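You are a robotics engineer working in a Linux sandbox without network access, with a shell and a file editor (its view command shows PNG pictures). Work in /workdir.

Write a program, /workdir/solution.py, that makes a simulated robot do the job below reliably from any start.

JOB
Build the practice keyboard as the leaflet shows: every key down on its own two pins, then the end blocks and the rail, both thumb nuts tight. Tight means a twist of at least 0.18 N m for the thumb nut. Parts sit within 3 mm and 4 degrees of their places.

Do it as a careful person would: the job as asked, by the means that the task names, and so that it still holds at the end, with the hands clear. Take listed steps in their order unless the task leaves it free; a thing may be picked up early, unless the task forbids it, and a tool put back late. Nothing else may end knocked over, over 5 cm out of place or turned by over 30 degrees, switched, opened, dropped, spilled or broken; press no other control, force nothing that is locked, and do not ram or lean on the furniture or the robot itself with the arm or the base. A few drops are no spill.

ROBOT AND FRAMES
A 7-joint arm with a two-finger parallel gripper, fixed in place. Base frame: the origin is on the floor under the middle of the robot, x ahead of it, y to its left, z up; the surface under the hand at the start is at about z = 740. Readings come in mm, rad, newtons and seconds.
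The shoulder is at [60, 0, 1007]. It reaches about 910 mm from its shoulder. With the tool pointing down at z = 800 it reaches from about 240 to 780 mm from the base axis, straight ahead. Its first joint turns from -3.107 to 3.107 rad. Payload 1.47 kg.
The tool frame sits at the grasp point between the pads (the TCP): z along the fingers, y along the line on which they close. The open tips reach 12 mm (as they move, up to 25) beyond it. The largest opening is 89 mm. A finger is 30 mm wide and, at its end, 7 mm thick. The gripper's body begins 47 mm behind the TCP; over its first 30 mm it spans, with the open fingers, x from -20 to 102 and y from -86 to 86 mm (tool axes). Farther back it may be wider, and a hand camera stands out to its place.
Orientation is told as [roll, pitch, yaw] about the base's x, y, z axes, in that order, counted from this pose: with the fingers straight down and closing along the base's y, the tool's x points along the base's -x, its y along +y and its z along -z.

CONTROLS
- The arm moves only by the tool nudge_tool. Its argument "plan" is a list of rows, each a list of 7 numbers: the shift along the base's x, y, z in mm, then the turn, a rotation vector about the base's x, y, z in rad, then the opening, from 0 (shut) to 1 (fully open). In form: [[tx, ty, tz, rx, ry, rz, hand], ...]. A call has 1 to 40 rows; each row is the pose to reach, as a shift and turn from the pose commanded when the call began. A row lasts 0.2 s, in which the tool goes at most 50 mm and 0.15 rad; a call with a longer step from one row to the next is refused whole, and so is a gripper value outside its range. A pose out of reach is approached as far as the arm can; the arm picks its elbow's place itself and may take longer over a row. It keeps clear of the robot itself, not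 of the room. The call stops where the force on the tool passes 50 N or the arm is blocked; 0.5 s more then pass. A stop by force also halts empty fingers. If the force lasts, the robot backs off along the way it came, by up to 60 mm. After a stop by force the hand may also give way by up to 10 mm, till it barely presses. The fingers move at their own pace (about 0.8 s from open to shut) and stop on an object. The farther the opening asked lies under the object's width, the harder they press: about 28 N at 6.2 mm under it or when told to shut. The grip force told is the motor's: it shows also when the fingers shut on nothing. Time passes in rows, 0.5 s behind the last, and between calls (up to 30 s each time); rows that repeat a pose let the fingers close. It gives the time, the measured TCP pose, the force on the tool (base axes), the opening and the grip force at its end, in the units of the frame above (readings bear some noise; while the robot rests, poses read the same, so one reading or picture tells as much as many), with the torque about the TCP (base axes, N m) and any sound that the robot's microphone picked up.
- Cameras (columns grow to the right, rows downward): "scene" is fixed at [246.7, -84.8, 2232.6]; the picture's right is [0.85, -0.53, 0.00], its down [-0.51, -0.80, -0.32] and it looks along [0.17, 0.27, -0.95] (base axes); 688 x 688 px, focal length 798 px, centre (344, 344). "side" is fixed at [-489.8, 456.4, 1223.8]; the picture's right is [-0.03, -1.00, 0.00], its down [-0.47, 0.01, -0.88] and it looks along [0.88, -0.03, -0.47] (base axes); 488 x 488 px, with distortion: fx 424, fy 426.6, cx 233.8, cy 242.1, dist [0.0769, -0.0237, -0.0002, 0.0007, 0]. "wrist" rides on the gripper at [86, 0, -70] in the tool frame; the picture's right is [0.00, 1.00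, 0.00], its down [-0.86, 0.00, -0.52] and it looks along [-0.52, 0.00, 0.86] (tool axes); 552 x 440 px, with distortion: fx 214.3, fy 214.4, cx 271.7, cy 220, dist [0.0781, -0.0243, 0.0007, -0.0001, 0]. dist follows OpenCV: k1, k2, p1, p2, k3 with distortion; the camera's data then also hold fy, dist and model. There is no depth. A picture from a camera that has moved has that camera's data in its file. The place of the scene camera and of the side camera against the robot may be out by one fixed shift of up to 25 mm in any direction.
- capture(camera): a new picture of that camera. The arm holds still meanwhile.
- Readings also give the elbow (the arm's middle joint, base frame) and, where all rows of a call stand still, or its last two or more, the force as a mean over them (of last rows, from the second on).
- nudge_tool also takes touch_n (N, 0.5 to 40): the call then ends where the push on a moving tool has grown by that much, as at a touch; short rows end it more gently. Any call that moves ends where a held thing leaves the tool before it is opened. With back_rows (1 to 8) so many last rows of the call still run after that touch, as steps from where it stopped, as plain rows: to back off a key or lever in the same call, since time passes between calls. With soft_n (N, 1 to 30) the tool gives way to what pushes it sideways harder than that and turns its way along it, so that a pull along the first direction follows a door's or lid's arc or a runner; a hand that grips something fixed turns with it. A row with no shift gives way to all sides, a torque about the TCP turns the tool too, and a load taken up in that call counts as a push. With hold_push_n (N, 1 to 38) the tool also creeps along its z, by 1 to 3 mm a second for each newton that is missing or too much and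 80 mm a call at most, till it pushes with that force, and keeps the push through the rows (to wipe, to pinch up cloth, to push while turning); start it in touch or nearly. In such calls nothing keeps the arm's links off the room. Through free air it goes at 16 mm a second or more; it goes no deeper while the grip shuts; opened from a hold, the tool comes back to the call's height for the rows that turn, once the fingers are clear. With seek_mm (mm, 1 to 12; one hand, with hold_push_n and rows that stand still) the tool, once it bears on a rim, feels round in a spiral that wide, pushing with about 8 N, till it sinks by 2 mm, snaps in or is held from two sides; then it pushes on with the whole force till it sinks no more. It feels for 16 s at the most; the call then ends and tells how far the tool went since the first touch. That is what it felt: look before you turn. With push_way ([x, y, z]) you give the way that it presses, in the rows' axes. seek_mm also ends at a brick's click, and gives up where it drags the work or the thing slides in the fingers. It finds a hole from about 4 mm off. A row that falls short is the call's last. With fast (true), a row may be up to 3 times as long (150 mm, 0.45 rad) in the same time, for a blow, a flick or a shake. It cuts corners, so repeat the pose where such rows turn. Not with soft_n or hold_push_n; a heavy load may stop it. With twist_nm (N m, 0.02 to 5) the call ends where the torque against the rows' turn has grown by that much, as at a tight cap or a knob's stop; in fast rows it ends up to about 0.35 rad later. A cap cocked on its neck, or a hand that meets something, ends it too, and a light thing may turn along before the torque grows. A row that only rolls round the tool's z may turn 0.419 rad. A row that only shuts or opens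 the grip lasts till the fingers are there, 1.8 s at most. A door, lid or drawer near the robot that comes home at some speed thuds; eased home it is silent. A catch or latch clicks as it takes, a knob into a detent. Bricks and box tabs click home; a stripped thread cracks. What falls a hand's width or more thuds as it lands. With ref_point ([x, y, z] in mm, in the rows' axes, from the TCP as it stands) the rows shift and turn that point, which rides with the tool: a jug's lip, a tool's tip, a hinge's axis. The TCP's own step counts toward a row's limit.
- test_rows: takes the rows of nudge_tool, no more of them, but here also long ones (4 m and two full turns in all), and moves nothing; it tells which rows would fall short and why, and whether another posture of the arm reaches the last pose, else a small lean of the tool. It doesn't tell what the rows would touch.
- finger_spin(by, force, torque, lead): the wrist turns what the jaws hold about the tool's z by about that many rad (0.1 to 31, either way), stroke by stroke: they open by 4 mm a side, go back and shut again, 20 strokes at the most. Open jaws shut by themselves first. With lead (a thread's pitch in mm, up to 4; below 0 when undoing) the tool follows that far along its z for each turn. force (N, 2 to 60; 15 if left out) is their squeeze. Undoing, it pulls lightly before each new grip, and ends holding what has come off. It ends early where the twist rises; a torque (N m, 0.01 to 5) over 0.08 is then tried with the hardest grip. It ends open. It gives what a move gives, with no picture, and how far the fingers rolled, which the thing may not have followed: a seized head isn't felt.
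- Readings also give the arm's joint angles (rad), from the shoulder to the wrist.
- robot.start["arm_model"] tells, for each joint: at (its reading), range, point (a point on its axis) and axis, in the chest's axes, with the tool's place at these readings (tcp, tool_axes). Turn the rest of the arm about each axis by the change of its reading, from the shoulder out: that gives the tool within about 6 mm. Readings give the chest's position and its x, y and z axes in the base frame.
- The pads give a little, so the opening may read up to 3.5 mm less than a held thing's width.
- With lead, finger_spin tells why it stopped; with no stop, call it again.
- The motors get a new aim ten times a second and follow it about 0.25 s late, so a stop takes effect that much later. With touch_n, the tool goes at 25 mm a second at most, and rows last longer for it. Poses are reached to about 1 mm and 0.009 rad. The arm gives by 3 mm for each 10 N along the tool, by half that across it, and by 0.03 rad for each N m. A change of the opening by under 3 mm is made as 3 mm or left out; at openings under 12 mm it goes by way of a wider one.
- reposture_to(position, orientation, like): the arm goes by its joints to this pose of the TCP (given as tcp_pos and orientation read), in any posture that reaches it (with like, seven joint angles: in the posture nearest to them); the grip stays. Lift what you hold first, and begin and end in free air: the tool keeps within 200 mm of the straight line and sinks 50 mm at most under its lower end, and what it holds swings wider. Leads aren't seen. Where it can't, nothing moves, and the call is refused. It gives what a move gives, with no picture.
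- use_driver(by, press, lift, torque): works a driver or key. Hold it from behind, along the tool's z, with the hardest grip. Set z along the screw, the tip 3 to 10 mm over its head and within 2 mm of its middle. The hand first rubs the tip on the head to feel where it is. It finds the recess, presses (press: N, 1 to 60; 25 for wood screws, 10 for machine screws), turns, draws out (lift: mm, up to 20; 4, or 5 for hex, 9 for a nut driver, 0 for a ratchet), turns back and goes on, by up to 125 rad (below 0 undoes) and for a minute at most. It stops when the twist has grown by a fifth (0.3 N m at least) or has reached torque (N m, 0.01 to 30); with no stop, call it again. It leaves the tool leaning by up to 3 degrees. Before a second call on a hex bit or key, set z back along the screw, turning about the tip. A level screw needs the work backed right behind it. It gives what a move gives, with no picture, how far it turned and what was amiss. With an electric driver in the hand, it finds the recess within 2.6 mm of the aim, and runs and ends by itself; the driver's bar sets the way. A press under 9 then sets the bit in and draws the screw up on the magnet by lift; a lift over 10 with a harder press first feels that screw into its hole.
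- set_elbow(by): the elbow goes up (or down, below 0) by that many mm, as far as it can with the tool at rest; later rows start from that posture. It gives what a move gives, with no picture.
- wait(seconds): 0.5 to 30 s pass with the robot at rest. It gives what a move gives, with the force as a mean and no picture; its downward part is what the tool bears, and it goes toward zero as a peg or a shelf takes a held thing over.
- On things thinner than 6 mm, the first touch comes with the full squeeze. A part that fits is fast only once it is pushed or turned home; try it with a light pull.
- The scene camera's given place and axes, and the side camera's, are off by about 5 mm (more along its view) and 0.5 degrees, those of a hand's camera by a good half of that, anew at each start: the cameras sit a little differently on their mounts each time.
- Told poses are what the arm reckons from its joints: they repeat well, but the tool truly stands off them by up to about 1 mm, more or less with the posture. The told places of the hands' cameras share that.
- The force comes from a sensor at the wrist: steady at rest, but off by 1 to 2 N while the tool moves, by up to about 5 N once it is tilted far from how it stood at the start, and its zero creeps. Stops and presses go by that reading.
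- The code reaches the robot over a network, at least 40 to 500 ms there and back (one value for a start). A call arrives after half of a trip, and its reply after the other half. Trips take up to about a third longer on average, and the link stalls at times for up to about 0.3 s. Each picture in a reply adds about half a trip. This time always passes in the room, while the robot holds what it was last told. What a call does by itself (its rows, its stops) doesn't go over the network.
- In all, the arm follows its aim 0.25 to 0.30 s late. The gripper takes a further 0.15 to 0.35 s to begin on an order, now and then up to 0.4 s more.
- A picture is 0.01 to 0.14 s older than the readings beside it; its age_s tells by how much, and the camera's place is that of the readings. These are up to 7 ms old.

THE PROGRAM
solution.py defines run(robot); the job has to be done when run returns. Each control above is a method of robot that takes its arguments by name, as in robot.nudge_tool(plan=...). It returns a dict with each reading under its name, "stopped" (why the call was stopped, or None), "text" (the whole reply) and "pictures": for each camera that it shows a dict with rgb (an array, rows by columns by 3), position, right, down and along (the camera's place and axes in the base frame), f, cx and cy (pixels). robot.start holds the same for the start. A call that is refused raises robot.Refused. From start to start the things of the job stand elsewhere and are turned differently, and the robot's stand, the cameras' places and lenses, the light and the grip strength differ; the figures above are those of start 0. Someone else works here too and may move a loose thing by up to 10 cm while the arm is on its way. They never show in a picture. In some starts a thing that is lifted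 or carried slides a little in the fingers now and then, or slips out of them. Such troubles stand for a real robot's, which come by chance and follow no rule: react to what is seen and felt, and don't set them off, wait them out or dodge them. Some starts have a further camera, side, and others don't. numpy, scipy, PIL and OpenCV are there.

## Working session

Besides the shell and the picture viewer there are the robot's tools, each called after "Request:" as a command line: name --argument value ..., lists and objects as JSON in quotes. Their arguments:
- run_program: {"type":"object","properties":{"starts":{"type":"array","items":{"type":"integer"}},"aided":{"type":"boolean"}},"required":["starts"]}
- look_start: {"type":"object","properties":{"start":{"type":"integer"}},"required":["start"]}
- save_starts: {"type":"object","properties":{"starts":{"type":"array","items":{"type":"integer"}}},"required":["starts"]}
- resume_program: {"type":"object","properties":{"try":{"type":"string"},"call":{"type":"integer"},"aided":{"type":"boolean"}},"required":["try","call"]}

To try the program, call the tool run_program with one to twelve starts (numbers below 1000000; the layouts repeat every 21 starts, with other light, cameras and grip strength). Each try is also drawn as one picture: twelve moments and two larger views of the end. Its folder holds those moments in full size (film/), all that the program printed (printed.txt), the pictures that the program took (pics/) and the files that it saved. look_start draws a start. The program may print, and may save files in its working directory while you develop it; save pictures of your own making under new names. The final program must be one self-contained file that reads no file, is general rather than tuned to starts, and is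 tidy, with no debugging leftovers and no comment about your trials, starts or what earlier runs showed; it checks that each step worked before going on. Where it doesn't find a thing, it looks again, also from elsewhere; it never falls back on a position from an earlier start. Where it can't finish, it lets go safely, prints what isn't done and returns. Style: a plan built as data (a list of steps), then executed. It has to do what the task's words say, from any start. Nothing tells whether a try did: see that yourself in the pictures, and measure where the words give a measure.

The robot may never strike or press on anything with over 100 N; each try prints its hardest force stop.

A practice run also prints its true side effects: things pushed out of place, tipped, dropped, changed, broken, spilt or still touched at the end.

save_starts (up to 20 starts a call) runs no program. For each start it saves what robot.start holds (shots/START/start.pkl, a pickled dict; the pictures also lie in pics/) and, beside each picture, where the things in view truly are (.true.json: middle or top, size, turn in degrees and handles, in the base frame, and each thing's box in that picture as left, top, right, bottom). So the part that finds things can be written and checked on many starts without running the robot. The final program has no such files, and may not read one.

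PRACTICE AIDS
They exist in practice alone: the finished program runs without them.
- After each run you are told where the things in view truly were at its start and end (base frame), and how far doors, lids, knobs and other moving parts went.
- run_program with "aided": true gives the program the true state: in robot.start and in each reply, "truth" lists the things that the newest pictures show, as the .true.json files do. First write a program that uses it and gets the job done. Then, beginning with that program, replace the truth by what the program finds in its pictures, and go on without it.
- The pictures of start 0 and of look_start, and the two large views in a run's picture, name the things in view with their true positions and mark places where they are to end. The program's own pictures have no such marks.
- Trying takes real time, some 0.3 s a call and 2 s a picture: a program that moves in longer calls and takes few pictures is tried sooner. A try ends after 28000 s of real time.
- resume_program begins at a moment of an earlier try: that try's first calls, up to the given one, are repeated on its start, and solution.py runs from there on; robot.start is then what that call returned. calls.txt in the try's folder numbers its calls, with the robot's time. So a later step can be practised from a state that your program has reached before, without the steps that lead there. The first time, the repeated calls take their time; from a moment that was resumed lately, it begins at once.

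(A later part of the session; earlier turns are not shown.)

```bash
cd /workdir && cat src/3_arm.py
```

```text
# ---------------------------------------------------------------------------- the arm

DOWN = np.diag([-1.0, 1.0, -1.0, 1.0])                      # the tool at orientation [0, 0, 0]
FULL_OPENING = 89.0
ROW_SHIFT, ROW_TURN, MOST_ROWS = 45.0, 0.135, 40
CAMERA_MOUNT = pose((86.25, 0, -70), turn_of(np.array([[0, -0.8559, -0.5172], [1, 0, 0], [0, -0.5172, 0.8559]])))


def tip_depth(opening):
    """How far the finger tips reach beyond the TCP; the fingers swing on 55 mm links."""
    return np.sqrt(55.0 ** 2 - (opening / 2 - 9) ** 2) - 30


def hand_boxes(opening):
    """The hand, without its camera, as boxes in the tool frame."""
    inner, tip = opening / 2, tip_depth(opening)
    fingers = [(-16, 16, inner - 0.5, inner + 9, -60, tip + 1), (-21, 21, inner, inner + 16, -60, tip - 18),
               (-24, 24, inner + 2, inner + 44, -80, tip - 40)]
    mirrored = [(x0, x1, -y1, -y0, z0, z1) for x0, x1, y0, y1, z0, z1 in fingers]
    return fingers + mirrored + [(-40, 42, -66, 66, -150, -46)]


@cache
def hand_points(opening, fine=False):
    """Points throughout the hand and its camera; the fine ones also ring the wrist joint, which may be on any side."""
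    boxes = hand_boxes(opening) + [(40, 110, -30, 30, -130, -47), (-50, 50, -50, 50, -260, -150)]
    points = [box_points(box, (box[3] - box[2]) ** 0.6 if fine else 45) for box in boxes]
    return np.vstack(points + [disc(0, 0, -245, radius, 48) for radius in (80, 100, 120) if fine])


def finger_tips(opening):
    return lattice((-15, 15), (-opening / 2 - 7, opening / 2 + 7), [tip_depth(opening)])


class Kinematics:
    """The arm's geometry, to tell beforehand which poses it reaches and how."""

    def __init__(self, start):
        model = start["arm_model"]
        chest = pose(start["chest position"], turn_of(np.array(start["chest axes"]).T))
        self.zero, self.limits = np.array(model["at"]), np.array(model["range"])
        self.points = apply(chest, model["point"])
        self.axes = np.array(model["axis"]) @ chest[:3, :3].T
        self.axes /= norm(self.axes, axis=1, keepdims=True)
        self.tool = chest @ pose(model["tcp"], turn_of(np.array(model["tool_axes"]).T))
        self.shoulder, elbow, wrist = self.points[[1, 3, 5]]
        self.stretch = norm(elbow - self.shoulder) + norm(wrist - elbow)
        x, y, self.wrist_z = apply(inv(self.tool), wrist)
        self.wrist_offset = np.hypot(x, y)

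    def forward(self, joints):
        """The tool's pose, and each joint's point and axis."""
        T, points, axes = np.eye(4), [], []
        for point, axis, angle in zip(self.points, self.axes, joints - self.zero):
            points.append(T[:3, :3] @ point + T[:3, 3])
            axes.append(T[:3, :3] @ axis)
            turn = pose(turn=axis * angle)
            turn[:3, 3] = point - turn[:3, :3] @ point
            T = T @ turn
        return T @ self.tool, np.array(points), np.array(axes)

    def spare_reach(self, T):
        x, y, z = apply(inv(T), self.shoulder)
        return self.stretch - np.hypot(np.hypot(x, y) - self.wrist_offset, z - self.wrist_z)

    def polar(self, T):
        """Bearing and radius from the shoulder, height, wrist twist, and the lean about the tool's x and y."""
        x, y = T[:2, 3] - self.shoulder[:2]
        bearing = np.arctan2(y, x)
        R = T @ DOWN
        axis = np.cross(R[2, :3], (0, 0, 1))
        lean = axis / (norm(axis) + 1e-12) * np.arctan2(norm(axis), R[2, 2])
        twist = wrap(np.pi + bearing - yaw_of(R @ pose(turn=-lean)))
        return np.array([bearing, np.hypot(x, y), T[2, 3], twist, -lean[0], lean[1]])

    def from_polar(self, bearing, radius, height, twist=0.0, lean_x=0.0, lean_y=0.0):
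        return (flat(*self.shoulder[:2], 0, bearing) @ flat(radius, 0, height, np.pi - twist) @ DOWN
                @ pose(turn=(lean_x, lean_y, 0)))

    def within_reach(self, bearing, radius, *others):
        """As from_polar, but drawn in towards the shoulder as far as the arm's length requires."""
        while radius > 300 and self.spare_reach(self.from_polar(bearing, radius, *others)) < 9:
            radius -= 5
        return self.from_polar(bearing, radius, *others)

    def closer(self, joints, T, mobility, rows=6):
        """One step from these joint angles towards the pose (with rows=3, its place only), and the miss before it."""
        tool, points, axes = self.forward(joints)
        low, high = self.limits[:, 0] + 0.07, self.limits[:, 1] - 0.07
        miss = np.r_[(T - tool)[:3, 3] / 300, turn_of(T @ inv(tool))][:rows]
        mobility = mobility * np.where((joints <= low) | (joints >= high), 0.02, 1)
        rates = np.vstack([np.cross(axes, tool[:3, 3] - points).T / 300, axes.T])[:rows] * mobility
        step = mobility * (rates.T @ np.linalg.solve(rates @ rates.T + 1e-5 * np.eye(rows), miss))
        return np.clip(joints + step * 0.4 / max(np.abs(step).max(), 0.4), low, high), np.abs(miss).max()

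    def solve(self, T, last=0.0):
        """Joint angles that reach T with the elbow well up, or None.

        The last joint has a gap in its range. There it keeps to the side of the angle last, and
        the elbow swings aside to make up for what is missing.
        """
        if self.spare_reach(T) < 7:
            return None
        bearing, _, _, twist, _, _ = self.polar(T)
        other = twist - np.sign(twist) * 2 * np.pi
        twists = [other, twist] if abs(twist) > 3.05 and last * twist < 0 else [twist, other][:1 + (abs(twist) > 2.4)]
        for twist, swing in product(twists, (0, 1)[:1 + (abs(twist) > 2.8)]):
            swing *= np.sign(twist)
            joints = np.array([bearing + swing, 0.4, -swing, 1.5, 0, 1.1, np.clip(twist, -2.98, 2.98)])
            for _ in range(50):
                joints, miss = self.closer(joints, T, np.array([1, 1, 0.15, 1, 1, 1, 1]))
                if miss < 1e-3:
                    break
            if miss < 1e-3 and abs(joints[2] + swing) < 0.9 and abs(joints[1] * np.sin(joints[2])) < 0.7:
                return joints
        return None

    def postures(self, start, end):
        """Joint angles by which the arm gets from one posture to another while the TCP stays about the latter's."""
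        goal, postures = self.forward(end)[0], []
        for joints in np.linspace(start, end, int(np.abs(end - start).max() / 0.9) + 2)[1:]:
            for _ in range(8):
                joints, _ = self.closer(joints, goal, np.array([1, 1, 1, 1, 0.1, 0.1, 0.1]), 3)
            postures.append(joints)
        return postures


class Arm:
    """Moves the tool. tool is where it was measured, aim where it is commanded to be."""

    def __init__(self, robot):
        self.robot = robot
        self.kinematics = Kinematics(robot.start)
        self.hand = 1.0
        self.note(robot.start)

    def note(self, reply):
        self.reply = reply
        self.tool = pose(reply["tcp_pos"], Rotation.from_euler("xyz", reply["orientation"]).as_rotvec()) @ DOWN
        self.aim = self.tool
        self.joints = np.array(reply["joint angles"])
        self.opening = reply["gripper_width"]

    def follow(self, poses, **options):
        """Runs through the poses, a row each; tells whether nothing stopped it."""
        for first in range(0, len(poses), MOST_ROWS):
            rows = poses[first:first + MOST_ROWS]
            plan = [[*map(float, (T - self.aim)[:3, 3]), *map(float, turn_of(T @ inv(self.aim))), self.hand]
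                    for T in rows]
            self.note(self.robot.nudge_tool(plan=plan, **options))
            shift, turn = norm((self.tool - rows[-1])[:3, 3]), norm(turn_of(self.tool @ inv(rows[-1])))
            if self.reply["stopped"] or "out of reach" in self.reply["text"] and (shift > 3 or turn > 0.03):
                return False
            if shift < 2.5 and turn < 0.02:
                self.aim = between(rows[-1], self.tool, 0.25)
        return True

    @staticmethod
    def rows(start, end, step=ROW_SHIFT):
        count = int(max(norm((end - start)[:3, 3]) / step, norm(turn_of(end @ inv(start))) / ROW_TURN)) + 1
        return [between(start, end, (i + 1) / count) for i in range(count)]

    def move(self, *targets, step=ROW_SHIFT):
        """Goes straight from target to target through free air."""
        poses = [self.aim]
        for target in targets:
            poses += self.rows(poses[-1], target, step)
        if not self.follow(poses[1:]):
            raise Trouble(f"a move was stopped: {self.reply['stopped'] or 'out of reach'}")

    def feel_to(self, target, force, step=5.0):
        """Goes straight to the target; tells whether it got there without a touch of that force."""
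        return self.follow(self.rows(self.aim, target, step), touch_n=force)

    def rise_to(self, height, step=ROW_SHIFT):
        if self.aim[2, 3] < height - 1:
            self.move(raised(self.aim, height - self.aim[2, 3]), step=step)

    def settle(self, target, spots, within):
        """Closes in on the target till the spots (tool frame) are that near to their places.

        The arm leaves out steps of under a millimetre or half a degree, so it backs off and
        comes in again, a little differently each time.
        """
        for k in range(14):
            miss = norm((apply(target, spots) - apply(self.tool, spots))[:, :2], axis=1)
            if (miss < np.multiply(within, 1 + 0.05 * k)).all() and abs((self.tool - target)[2, 3]) < 1.2:
                return
            away = pose((2.2 * np.cos(2.4 * k), 2.2 * np.sin(2.4 * k), 1.5)) @ target
            self.move(away @ pose(turn=(0, 0, (0.013 + 0.001 * k) * (-1) ** k)), target, step=10)

    def aim_jaws(self, opening):
        """Sets the opening that the next rows ask for."""
        self.hand = float(np.clip(opening / FULL_OPENING, 0, 1))

    def jaws(self, opening):
        self.aim_jaws(opening)
        self.follow([self.aim] * 2)

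    def path(self, target, height, inward):
        """Up to the height, round the shoulder with the wrist inside its range, and down."""
        start, end = self.kinematics.polar(self.aim), self.kinematics.polar(target)
        start[3] = self.joints[6] + wrap(start[3] - self.joints[6])
        joints = self.kinematics.solve(target, self.joints[6])
        if joints is None:
            raise Trouble("a pose is out of reach")
        end[3] = joints[6] + wrap(end[3] - joints[6])
        start[2] = end[2] = max(height, min(start[2], end[2]))
        stations = [start, end]
        if inward:
            radius = max(min(start[1], end[1]) - inward, 300)
            stations[1:1] = [np.r_[s[0], radius, s[2:]] for s in (start, end)]
        marks = [self.aim, self.kinematics.within_reach(*start)]
        for a, b in zip(stations, stations[1:]):
            swing, out, _, twist, *lean = b - a
            turn = abs(swing - twist) + norm(lean)
            count = int(max(np.hypot(swing * max(a[1], b[1]), out) / ROW_SHIFT, turn / ROW_TURN)) + 1
            marks += [self.kinematics.within_reach(*(a + (b - a) * (i + 1) / count)) for i in range(count)]
        return [row for a, b in zip(marks, marks[1:]) for row in self.rows(a, b)] + self.rows(marks[-1], target, 25)

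    def reposture(self, joints):
        """Goes to about these joint angles; tells whether it did."""
        tool = self.kinematics.forward(joints)[0]
        orientation = Rotation.from_matrix((tool @ DOWN)[:3, :3]).as_euler("xyz")
        try:
            self.note(self.robot.reposture_to(position=tool[:3, 3].tolist(), orientation=orientation.tolist(),
                                              like=joints.tolist()))
        except self.robot.Refused:
            return False
        return not self.reply["stopped"]

    def solids(self):
        """The arm and the hand as (pose, boxes), for what they hide."""
        points = np.vstack([self.kinematics.forward(self.joints)[1][[0, 1, 3, 5]], apply(self.tool, (0, 0, -100))])
        links = np.vstack([np.linspace(a, b, 6) for a, b in zip(points, points[1:])])
        return [(np.eye(4), [np.repeat(point, 2) + (-85, 85) * 3 for point in links]),
                (self.tool, hand_boxes(self.opening))]
```

```bash
cd /workdir && sed -n 1,480p src/4_build.py
```

```text
# ---------------------------------------------------------------------------- the work

NOMINAL_TABLE = 740.0
HEADROOM = 63.0                 # of the travelling TCP over the studs: what it holds clears them
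HOLD = pose(turn=(0, 0, -np.pi / 2)) @ DOWN                 # the tool on a part, camera to the rear
ON_TABLE = (6, 6, 1.0, 0.3, 0.3, 5)                         # how far a pose may be off, as for nudged()
ROUND_ON_TABLE = (6, 6, 1.0, 0.3, 0.3, 0.01)
ON_BED = (3, 3, 0.7, 0.05, 0.05, 1.5)
IN_SEAT = (2, 2, 0.7, 0.3, 0.3, 1.5)
FIRM_IN_JAWS = (0.8, 2, 0.3, 0.2, 0.5, 1)
LOOSE_IN_JAWS = (0.8, 4, 2, 4, 0.7, 1)
PLAY = 12.0                     # how much wider than a part the jaws open
CROWDED = 0.1                   # the share of the table under the fingers that may look taken up
FOUND = 0.3                     # the least support for a part that lies anyhow
ASKEW = 6.5                     # a part that is farther from a resting pose lies on top of something
THREAD_TOP, NUT_PITCH, NUT_TORQUE = 64.0, 1.0, 0.28


def cells(spots):
    """The index of the spots in a map of the table."""
    return tuple(np.clip(np.round(spots / GRID).astype(int) + CELLS // 2, 0, CELLS - 1).T)


def grip_on(shape):
    """The tool's pose in the frame of a part that it holds for fitting."""
    return pose((0, shape.grip_y, shape.grip_z + tip_depth(shape.width))) @ HOLD


def end_grip(shape, rest, slack=0.0):
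    """The tool's pose in the frame of a part that lies like this, leaning towards its foot; and the width.

    A quarter turn about the line on which the jaws close stands the part on that foot.
    """
    lean, y, beyond = (np.radians(62), 0, 1) if shape is THUMB_NUT else (np.pi / 4, -shape.foot * shape.half_length / 2, 0)
    body = apply(rest, shape.body(2))
    section = body[np.abs(body[:, 1] - y) < 10]
    left, right = section[:, 0].min(), section[:, 0].max()
    bottom = section[(section[:, 0] < left + 1) | (section[:, 0] > right - 1), 2].min()
    tool = flat(0, 0, 0, np.pi * (shape.foot < 0)) @ pose(turn=(lean + slack, 0, 0)) @ HOLD
    corner = (left + right) / 2, y + shape.foot * beyond, max(bottom + 1, 3)
    tool[:3, 3] = corner - apply(tool, (-15, 0, tip_depth(right - left)))
    return inv(rest) @ tool, right - left


@dataclass(eq=False)
class Grip:
    shape: Shape
    part: np.ndarray            # where the part is before it is taken
    tool: np.ndarray            # where the tool is as the jaws shut
    opening: float              # of the jaws as they come down
    width: float                # of the jaws once they have shut
    sitting: np.ndarray         # the part's pose in the tool frame once it is held
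    rest: np.ndarray            # the resting pose that it can be put down in
    traced: bool = False        # whether the camera follows the part's edges in the hand


@dataclass(eq=False)
class Step:
    name: str
    shape: Shape
    seat: np.ndarray            # the part's pose on the key bed
    pin_top: float              # the highest thing that it goes on to
    engaged: float              # with its underside lower than this it is on all its pins
    under_fingers: float        # the highest thing that the finger tips come down over
    doubts: int = 0             # how often it was not found down in its seat


class Builder:
    def __init__(self, robot):
        self.robot, self.arm = robot, Arm(robot)
        self.kinematics = self.arm.kinematics
        pictures = robot.start["pictures"]
        self.green = {name: table_colour(pictures[name]["rgb"]) for name in ("scene", "wrist")}
        self.scene_camera = told_pose(pictures["scene"])
        self.mount = CAMERA_MOUNT
        self.level = NOMINAL_TABLE
        self.bed = self.leaflet = None
        self.table = None                                   # a grid of spots on the table
        self.free = np.zeros((CELLS, CELLS), bool)          # where the table was seen bare
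        self.relief = np.zeros((CELLS, CELLS))              # how high the things on the table stand
        self.loose = []                                     # (shape, pose) of parts seen upright on the table
        self.astray = None                                  # (shape, last known pose) of a part that may lie anyhow
        self.done = []                                      # steps whose parts are on the bed
        self.held = None                                    # the Grip of what is in the hand

    @property
    def skyline(self):
        """The height of the tallest thing on the table but the leaflet."""
        tops = [self.level + STUD_TOP]
        if self.astray:
            tops.append(apply(self.astray[1], self.astray[0].body())[:, 2].max())
        return max(tops)

    def surfaces(self, with_loose):
        """Points on the table and on what is known to stand on it, and their colours."""
        sheet = lattice(np.arange(-LEAFLET_HALF, LEAFLET_HALF, 3), np.arange(0, 1, 0.01))[:, [0, 1, 1]]
        pins = (PINS[:, None] + lattice((-2, 0, 2), (-2, 0, 2), (0, -4, -8))).reshape(-1, 3)
        things = [(np.c_[self.table, np.full(len(self.table), self.level)], "green"), (apply(self.bed, pins), "any")]
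        for shape, T in [(KEY_BED, self.bed)] + [(step.shape, self.bed @ step.seat) for step in self.done]:
            things.append((apply(T, shape.skin[0]), shape.skin[2]))
        if with_loose:
            things += [(apply(T, shape.skin[0]), "any") for shape, T in self.loose]
            if self.leaflet is not None:
                things.append((apply(self.leaflet, sheet * (1, LEAFLET_RUN, LEAFLET_RISE)), "any"))
        return (np.vstack([points for points, _ in things]),
                np.concatenate([np.broadcast_to(np.array(colours, object), len(points)) for points, colours in things]))

    def map_relief(self, with_loose):
        points, _ = self.surfaces(with_loose)
        self.relief[:] = 0
        np.maximum.at(self.relief, cells(points[:, :2]), points[:, 2])

    # ------------------------------------------------------------------ looking

    def scene_view(self):
        picture = self.robot.capture(camera="scene")["pictures"]["scene"]
        view = View(picture, self.scene_camera, self.green["scene"])
        view.solids += self.arm.solids()
        return view

    def wrist_view(self):
        picture = self.robot.capture(camera="wrist")["pictures"]["wrist"]
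        tool = told_pose(picture) @ inv(CAMERA_MOUNT)       # its axes are told more finely than the tool's
        tool[:3, 3] = self.arm.tool[:3, 3]
        self.arm.tool = tool
        view = View(picture, tool @ self.mount, self.green["wrist"], tool)
        view.solids.append((tool, hand_boxes(self.arm.opening)))
        return view

    def aimed_at(self, point, twist, lean, distance):
        """The tool pose from which the wrist camera looks at the point, or None if it can't be had."""
        bearing = self.kinematics.polar(pose(point))[0]
        tool = self.kinematics.from_polar(bearing, 0, 0, twist, 0, lean)
        tool[:3, 3] += point - apply(tool @ self.mount, (0, 0, distance))
        return tool if tool[2, 3] > self.skyline + 38 and self.can_take(tool) else None

    def lookouts(self):
        """Goes to one high place over the table after another, to see it from elsewhere."""
        middle = self.kinematics.polar(pose(np.r_[self.table.mean(0), 0]))[0]
        for swing, radius in ((0.75, 380), (-0.75, 380), (0, 330), (0.75, 600), (-0.75, 600), (0.35, 480), (-0.35, 480)):
            tool = self.kinematics.from_polar(middle + swing, radius, self.level + 310, lean_y=0.45)
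            if self.can_take(tool):
                self.travel(tool)
                yield

    def survey(self):
        """Finds the leaflet and the key bed, and calibrates both cameras on the bed."""
        scene = self.scene_view()
        self.table = table_spots(scene, self.level)
        best, places = 0, self.lookouts()
        while True:
            score, leaflet = find_leaflet(scene, self.level, self.table[(self.table % 24 == 8).all(1)])
            if score > max(best, 0.7):
                best, self.leaflet = score, leaflet
            beds = search(scene, KEY_BED, self.level, self.table)
            if beds and best > 0.88:
                break
            if next(places, "none left"):
                if beds:
                    break
                raise Trouble("the key bed is not to be seen")
            scene = self.scene_view()
        self.bed = beds[0][1]
        if self.twisted():
            self.straighten(self.arm.aim)
        self.calibrate_wrist()
        rough = self.bed @ inv(beds[0][1]) @ scene.camera

        def arrange(x):
            scene.camera = self.bed @ nudged(x) @ inv(self.bed) @ rough
            return self.bed

        arm, scene.solids = scene.solids, []
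        adjust([scene], KEY_BED, arrange, (5, 5, 20, 0.8, 0.8, 2), (4, 2.5, 1.5))
        self.scene_camera, scene.solids = scene.camera, arm
        self.table = table_spots(scene, self.level)
        score, leaflet = find_leaflet(scene, self.level, self.table[(self.table % 24 == 8).all(1)])
        if score > 0.7:
            self.leaflet = leaflet
        self.remember(scene, self.table)
        self.note_free(scene)

    def spot_bed(self, view, within):
        """The key bed's pose by a search of a wrist view, or None."""
        spots = self.bed[:2, 3] + lattice(*[np.arange(-within, within + 1, 5)] * 2)
        for level in self.level + np.array([0, 15, -15, 30, -30, 50, -50]):
            for _, T in search(view, KEY_BED, level, spots)[:1]:
                T, share = refine(view, KEY_BED, T, (8, 8, 12, 0.7, 0.7, 4), (10, 6, 4, 2.5, 1.5))
                if share > 0.5:
                    return T
        return None

    def calibrate_wrist(self):
        """Finds how the wrist camera sits on the hand, and the bed's pose, from several sides."""
        views, seen = [], []
        for twist, lean in ((-2.3, 0), (-1.3, 0.45), (-0.4, -0.1), (0.4, 0.4), (1.3, 0), (2.3, 0.45)):
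            aims = (self.aimed_at(apply(self.bed, (0, 0, BOARD_TOP)), twist, lean, distance)
                    for distance in range(210, 400, 20))
            tool = next((aim for aim in aims if aim is not None), None)
            if tool is None:
                continue
            self.travel(tool)
            view = self.wrist_view()
            bed = self.spot_bed(view, 150)
            if bed is not None:
                self.bed = levelled(bed, bed[2, 3])
                views.append(view)
                seen.append(inv(view.camera) @ bed)
        if len(views) < 4:
            raise Trouble("the wrist camera does not see the key bed well enough")
        rough = self.bed

        def arrange(x):
            for view in views:
                view.camera = view.tool @ CAMERA_MOUNT @ nudged(x[:6])
            return rough @ nudged(np.r_[x[6:9], 0, 0, x[9]])

        def mismatch(x):
            bed, corners = arrange(x), KEY_BED.body(300)
            return np.r_[np.concatenate([(apply(view.camera @ T, corners) - apply(bed, corners)).ravel()
                                         for view, T in zip(views, seen)]), x[:6] / 3]

        guess = least_squares(mismatch, np.zeros(10), loss="soft_l1").x
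        self.bed, x, share = adjust(views, KEY_BED, lambda x: arrange(guess + x),
                                    (3, 3, 3, 0.5, 0.5, 0.5, 3, 3, 3, 1), (4, 2.5, 1.5, 1.5))
        if share < 0.5:
            raise Trouble("the wrist camera's views of the key bed do not agree")
        self.mount = CAMERA_MOUNT @ nudged((guess + x)[:6])
        self.level = self.bed[2, 3]
        # The pictures tell least about how far back along the fingers the camera sits; a touch tells that.
        error = self.touch(self.bed @ pose((0, 30, BOARD_TOP)))
        if abs(error) > 6:
            raise Trouble("the key bed is not felt where it is seen")
        self.mount = pose((0, 0, -error)) @ self.mount
        self.bed, self.level = raised(self.bed, error), self.level + error

    def on_bed(self, T, margin=0):
        x, y, _ = np.abs(apply(inv(self.bed), T[:3, 3]))
        return x < 130 + margin and y < 103 + margin

    def remember(self, view, spots, shapes=None):
        """Notes the loose parts that the view shows, in place of older sightings of them."""
        shapes = shapes or [*WHITE_KEYS.values(), BLACK_KEY, END_BLOCK, RAIL, THUMB_NUT]
        found = [(shape, T) for shape, T in find_parts(view, shapes, self.level, spots) if not self.on_bed(T)]
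        self.loose = found + [(shape, T) for shape, T in self.loose if all(apart(T, new) > 20 for _, new in found)]

    def sightings(self, shape):
        """Where a part of this shape was seen; when these give out, it looks again and from elsewhere."""
        def noted():
            while any(kind is shape for kind, _ in self.loose):
                index = min((i for i, (kind, _) in enumerate(self.loose) if kind is shape),
                            key=lambda i: apart(self.loose[i][1], self.bed))
                yield self.loose.pop(index)[1]

        yield from noted()
        self.remember(self.scene_view(), self.table)
        yield from noted()
        for _ in self.lookouts():
            self.remember(self.scene_view(), self.table)
            yield from noted()
        for _ in self.lookouts():
            self.remember(self.wrist_view(), self.table, [shape])
            yield from noted()

    def measure_loose(self, view, shape, near):
        """The exact pose of the part that lies nearest to a sighting, or None."""
        spots = near[:2, 3] + lattice(*[np.arange(-180, 181, 3)] * 2)
        found = [(kind, T) for kind, T in find_parts(view, [shape], self.level, spots) if not self.on_bed(T)]
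        for T in sorted((T for kind, T in found if kind is shape), key=lambda T: apart(T, near)):
            ways = [T, T @ flat(0, 0, 0, np.pi)] if shape is END_BLOCK else [T]
            fits = [refine(view, shape, way, ON_TABLE) for way in ways]
            T, share = fits[0]
            if shape is END_BLOCK:
                holes = [view.chance_at("hole", apply(fit, disc(0, 57, 31, 2))).mean() for fit, _ in fits]
                T, share = fits[np.argmax(holes)]
                share *= max(holes) > max(0.25, 2 * min(holes))
            if share > 0.45:
                return levelled(T, self.level)
        return None

    def measure_held(self, view):
        """Measures how the part sits between the fingers, where it may have slid; tells whether the view shows it."""
        shape, guess = self.held.shape, self.held.sitting
        edges = in_sight(view, shape, view.tool @ guess).sum()
        T, firm = refine(view, shape, view.tool @ guess, FIRM_IN_JAWS, (6, 3, 1.5, 1.5))
        best = max(firm + 0.12, 0.5)
        starts = lattice((0, -8, 8, -16, 16), (0, -5, -10), (0, -0.09, 0.09, -0.2, 0.2, -0.35, 0.35))
        starts = sorted(starts, key=lambda start: norm(start * (1, 0.8, 70)))
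        for along, up, pitch in starts[:0 if firm > 0.84 else 2 if firm > 0.72 else None]:
            if best > max(0.8, firm + 0.12):
                break
            slid = pose((along, 0, -up), (0, pitch, 0)) @ guess
            seen, share = refine(view, shape, view.tool @ slid, LOOSE_IN_JAWS, (9, 5, 2.5, 1.5, 1.5))
            share *= min(in_sight(view, shape, seen).sum() / max(edges, 1), 1)
            if share > best:
                self.held.sitting, best = inv(view.tool) @ seen, share + 0.03
        if self.held.sitting is guess and firm > 0.55:
            # The grip tells height and pitch better than a picture does: only the hole's line of sight is taken.
            seen = inv(view.tool) @ T
            hole, eye, up = (0, shape.holes[0], shape.height), self.mount[:3, 3], guess[:3, 2]
            sight, seen = apply(seen, hole) - eye, guess @ flat(0, 0, 0, yaw_of(inv(guess) @ seen))
            expected = apply(seen, hole) - eye
            seen[:3, 3] += sight * (expected @ up) / (sight @ up) - expected
            self.held.sitting = seen
        return self.held.sitting is not guess

    def measure_bed(self, view):
        """Follows the key bed, which is loose and may have been moved; tells whether the view shows it."""
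        keyboard = assembled((step.shape, step.seat) for step in self.done)

        def guesses():
            yield self.bed, (3, 2, 1.5, 1.5)
            yield self.bed, (12, 8, 5, 3, 2, 1.5)
            spots = self.bed[:2, 3] + lattice(*[np.arange(-150, 151, 7)] * 2)
            yield search_bed(view, keyboard, self.level, spots)[1], (10, 6, 4, 2.5, 1.5, 1.5)

        for guess, reaches in guesses():
            T, share = refine(view, keyboard, raised(guess, self.level - guess[2, 3]), ON_BED, reaches)
            if share > 0.62:
                self.bed = levelled(T, T[2, 3])
                return True
        return False

    def find_bed(self):
        """Finds the key bed again, from farther off and from several sides."""
        for twist, lean in ((0, 0), (1.5, 0.2), (-1.5, 0.2), (2.6, 0), (0, 0.4)):
            aims = (self.aimed_at(self.bed[:3, 3], twist, lean, distance) for distance in (330, 290, 380))
            tool = next((aim for aim in aims if aim is not None), None)
            if tool is not None:
                self.travel(tool)
                if self.measure_bed(self.wrist_view()):
                    return
        raise Trouble("the key bed is not to be seen")

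    def look_around(self, point):
        """Wrist views of the point from up to four sides."""
        views, eyes = [], []
        for distance, lean in product((230, 290, 360), (-0.15, -0.4, 0.1, 0.4, 0.9)):
            for twist in (0.8, 2.3, -0.8, -2.3, 0, 1.55, -1.55):
                tool = self.aimed_at(point, twist, lean, distance) if len(eyes) < 4 else None
                if tool is not None:
                    eye = apply(tool, self.mount[:3, 3]) - point
                    if all(norm(eye / norm(eye) - other) > 0.55 for _, other, _ in eyes):
                        eyes.append((twist, eye / norm(eye), tool))
        self.arm.aim_jaws(FULL_OPENING)
        for _, _, tool in sorted(eyes, key=lambda eye: eye[0] * np.sign(-self.arm.joints[6])):
            self.travel(tool)
            views.append(self.wrist_view())
        return views

    def suspects(self, shape):
        """Places where the scene camera shows something of this shape's colours that is not accounted for."""
        for _ in self.lookouts():
            clues = Clues(self.scene_view(), *self.surfaces(True))
            strength = np.zeros((CELLS, CELLS), np.float32)
            strength[cells(self.table)] = clues.for_any_of(shape, np.c_[self.table, np.full(len(self.table), self.level + 10)])
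            strength = cv2.GaussianBlur(np.maximum(strength, 0), (0, 0), shape.half_length / GRID / 3)[cells(self.table)]
            for _ in range(2):
                spot = self.table[strength.argmax()]
                strength[norm(self.table - spot, axis=1) < 150] = 0
                yield flat(*spot, self.level)

    def find_astray(self):
        """The pose of the part that has gone astray, however it lies, and a view of it."""
        shape, last = self.astray
        for near in chain([last], islice(self.suspects(shape), 6)):
            for _ in range(3):
                views = self.look_around(np.r_[near[:2, 3], self.level + 15])
                if len(views) < 2:
                    break
                any(self.measure_bed(view) for view in views if apart(near, self.bed) < 300)
                known = self.surfaces(True)
                score, T = find_anyhow([Clues(view, *known) for view in views], shape, near, self.level)
                if score < FOUND:
                    break
                if apart(T, near) < 70:
                    rest, T, down = shape.nearest_rest(T, self.level)
                    if shape.other_faces and rest is not shape.standing and shape.distance(T, down) < ASKEW:
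                        T = tell_way_up(views, shape, T, self.level)
                    self.astray = shape, T
                    return T, max(views, key=lambda view: -view.camera[2, 2])
                near = T
        raise Trouble(f"the {shape.name} is nowhere to be seen")

    # ------------------------------------------------------------------ getting about

    def clearance(self, points):
        """How far the points stay from the leaflet."""
        if self.leaflet is None:
            return np.inf
        x, y, z = apply(inv(self.leaflet), points).T
        before = (z * LEAFLET_RUN - y * LEAFLET_RISE) / np.hypot(LEAFLET_RUN, LEAFLET_RISE)
        return np.max([np.abs(x) - LEAFLET_HALF, before, z - LEAFLET_RISE, y - LEAFLET_RUN - 60], axis=0).min()

    def can_take(self, tool, opening=FULL_OPENING, margin=15):
        """Whether the arm reaches the pose and stays clear of the leaflet in it."""
        if self.clearance(apply(tool, hand_points(round(opening)))) < margin:
            return False
        joints = self.kinematics.solve(tool)
        if joints is None:
            return False
        elbow, wrist = self.kinematics.forward(joints)[1][[3, 5]]
        return self.clearance(np.linspace(elbow, wrist, 6)) > 75

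    def carried_points(self):
        """Points of the hand and of what it holds, in the tool frame."""
        if not self.held:
            return hand_points(FULL_OPENING)
        return np.vstack([hand_points(round(self.arm.opening)), apply(self.held.sitting, self.held.shape.body())])

    def free_way(self, target):
        """The rows of the shortest way to the pose that is clear of the leaflet and high over the studs."""
        points, ends = self.carried_points(), (self.arm.aim, target)
        wanted = min(25, *(self.clearance(apply(T, points)) - 3 for T in ends))
        hanging = max(T[2, 3] - apply(T, points)[:, 2].min() for T in self.arm.path(target, 0, 0))
        height = self.skyline + max(HEADROOM, 18 + hanging)
        for extra, inward in ((0, 0), (0, 40), (0, 100), (60, 0), (60, 100), (0, 200), (0, 400), (200, 0), (200, 200)):
            poses = self.arm.path(target, height + extra, inward)
            if all(self.clearance(apply(T, points)) > wanted and self.kinematics.spare_reach(T) > 2 for T in poses):
                return poses
        raise Trouble("no free way was found")

    def twisted(self):
        """Whether the arm has swung its elbow far aside or turned its wrist over."""
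        joints = self.kinematics.solve(self.arm.aim, self.arm.joints[6])
        if joints is None:
            return False
        shoulder, _, upper_arm, _, forearm, _, _ = np.abs(joints - self.arm.joints)
        return max(shoulder, upper_arm, forearm * (abs(joints[5]) > 0.3)) > 0.8

    def straighten(self, tool):
        """Brings the arm into its usual posture, as little above the pose as leaves it room for that."""
        bearing, radius, height, twist, *lean = self.kinematics.polar(tool)
        points = self.carried_points()
        for lift, reach in product((20, 60, 120, 200, 300), (radius, 480)):
            joints = self.kinematics.solve(self.kinematics.from_polar(bearing, reach, height + lift, twist, *lean),
                                           self.arm.joints[6])
            if joints is None:
                continue
            postures = self.kinematics.postures(self.arm.joints, joints)
            swept = [apply(self.kinematics.forward(posture)[0], points)
                     for a, b in zip([self.arm.joints] + postures, postures) for posture in np.linspace(a, b, 7)]
            lowest, nearest = min(self.skyline + 10, swept[0][:, 2].min() - 2), min(15, self.clearance(swept[0]) - 2)
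            if np.min(swept, (0, 1))[2] > lowest and self.clearance(np.vstack(swept)) > nearest:
                if all(self.arm.reposture(posture) for posture in postures):
                    return

    def travel(self, target):
        """Takes the tool, and what it holds, to the pose."""
        for attempt in range(5):
            arrived = self.arm.follow(self.free_way(target))
            if self.arm.reply["stopped"]:
                raise Trouble(f"the way was cut short: {self.arm.reply['stopped']}")
            if arrived and (attempt > 1 or not self.twisted()):
                return
            self.straighten(target if apart(target, self.arm.aim) < 60 else self.arm.aim)
        raise Trouble("the arm does not get there")

    # ------------------------------------------------------------------ picking up

    def over(self, tool):
        """The pose at travel height from which the tool comes down to this one."""
        station = self.kinematics.polar(tool)
        station[2] = max(station[2] + 45, self.skyline + HEADROOM)
        return self.kinematics.within_reach(*station)

    def crowding(self, view, T):
        """Gives the function that tells how much of the table under the low parts of a hand near T is taken up."""
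        spots = np.c_[T[:2, 3] + lattice(*[np.arange(-300, 301, 4)] * 2), np.full(151 ** 2, self.level)]
        green = spots[view.chance_at("green", spots) > 0.9, :2]
        table = Delaunay(cv2.convexHull(green.astype(np.float32))[:, 0])

        def share(tool, opening):
            points = apply(tool, np.vstack([box_points(box, 6) for box in hand_boxes(opening + 3)[:6]]))
            points = points[points[:, 2] < self.level + 33]
            points[:, 2] = self.level
            counted = view.shows(points) & (table.find_simplex(points[:, :2]) >= 0)
            return np.mean(counted * view.chance_at("not green", points))
```

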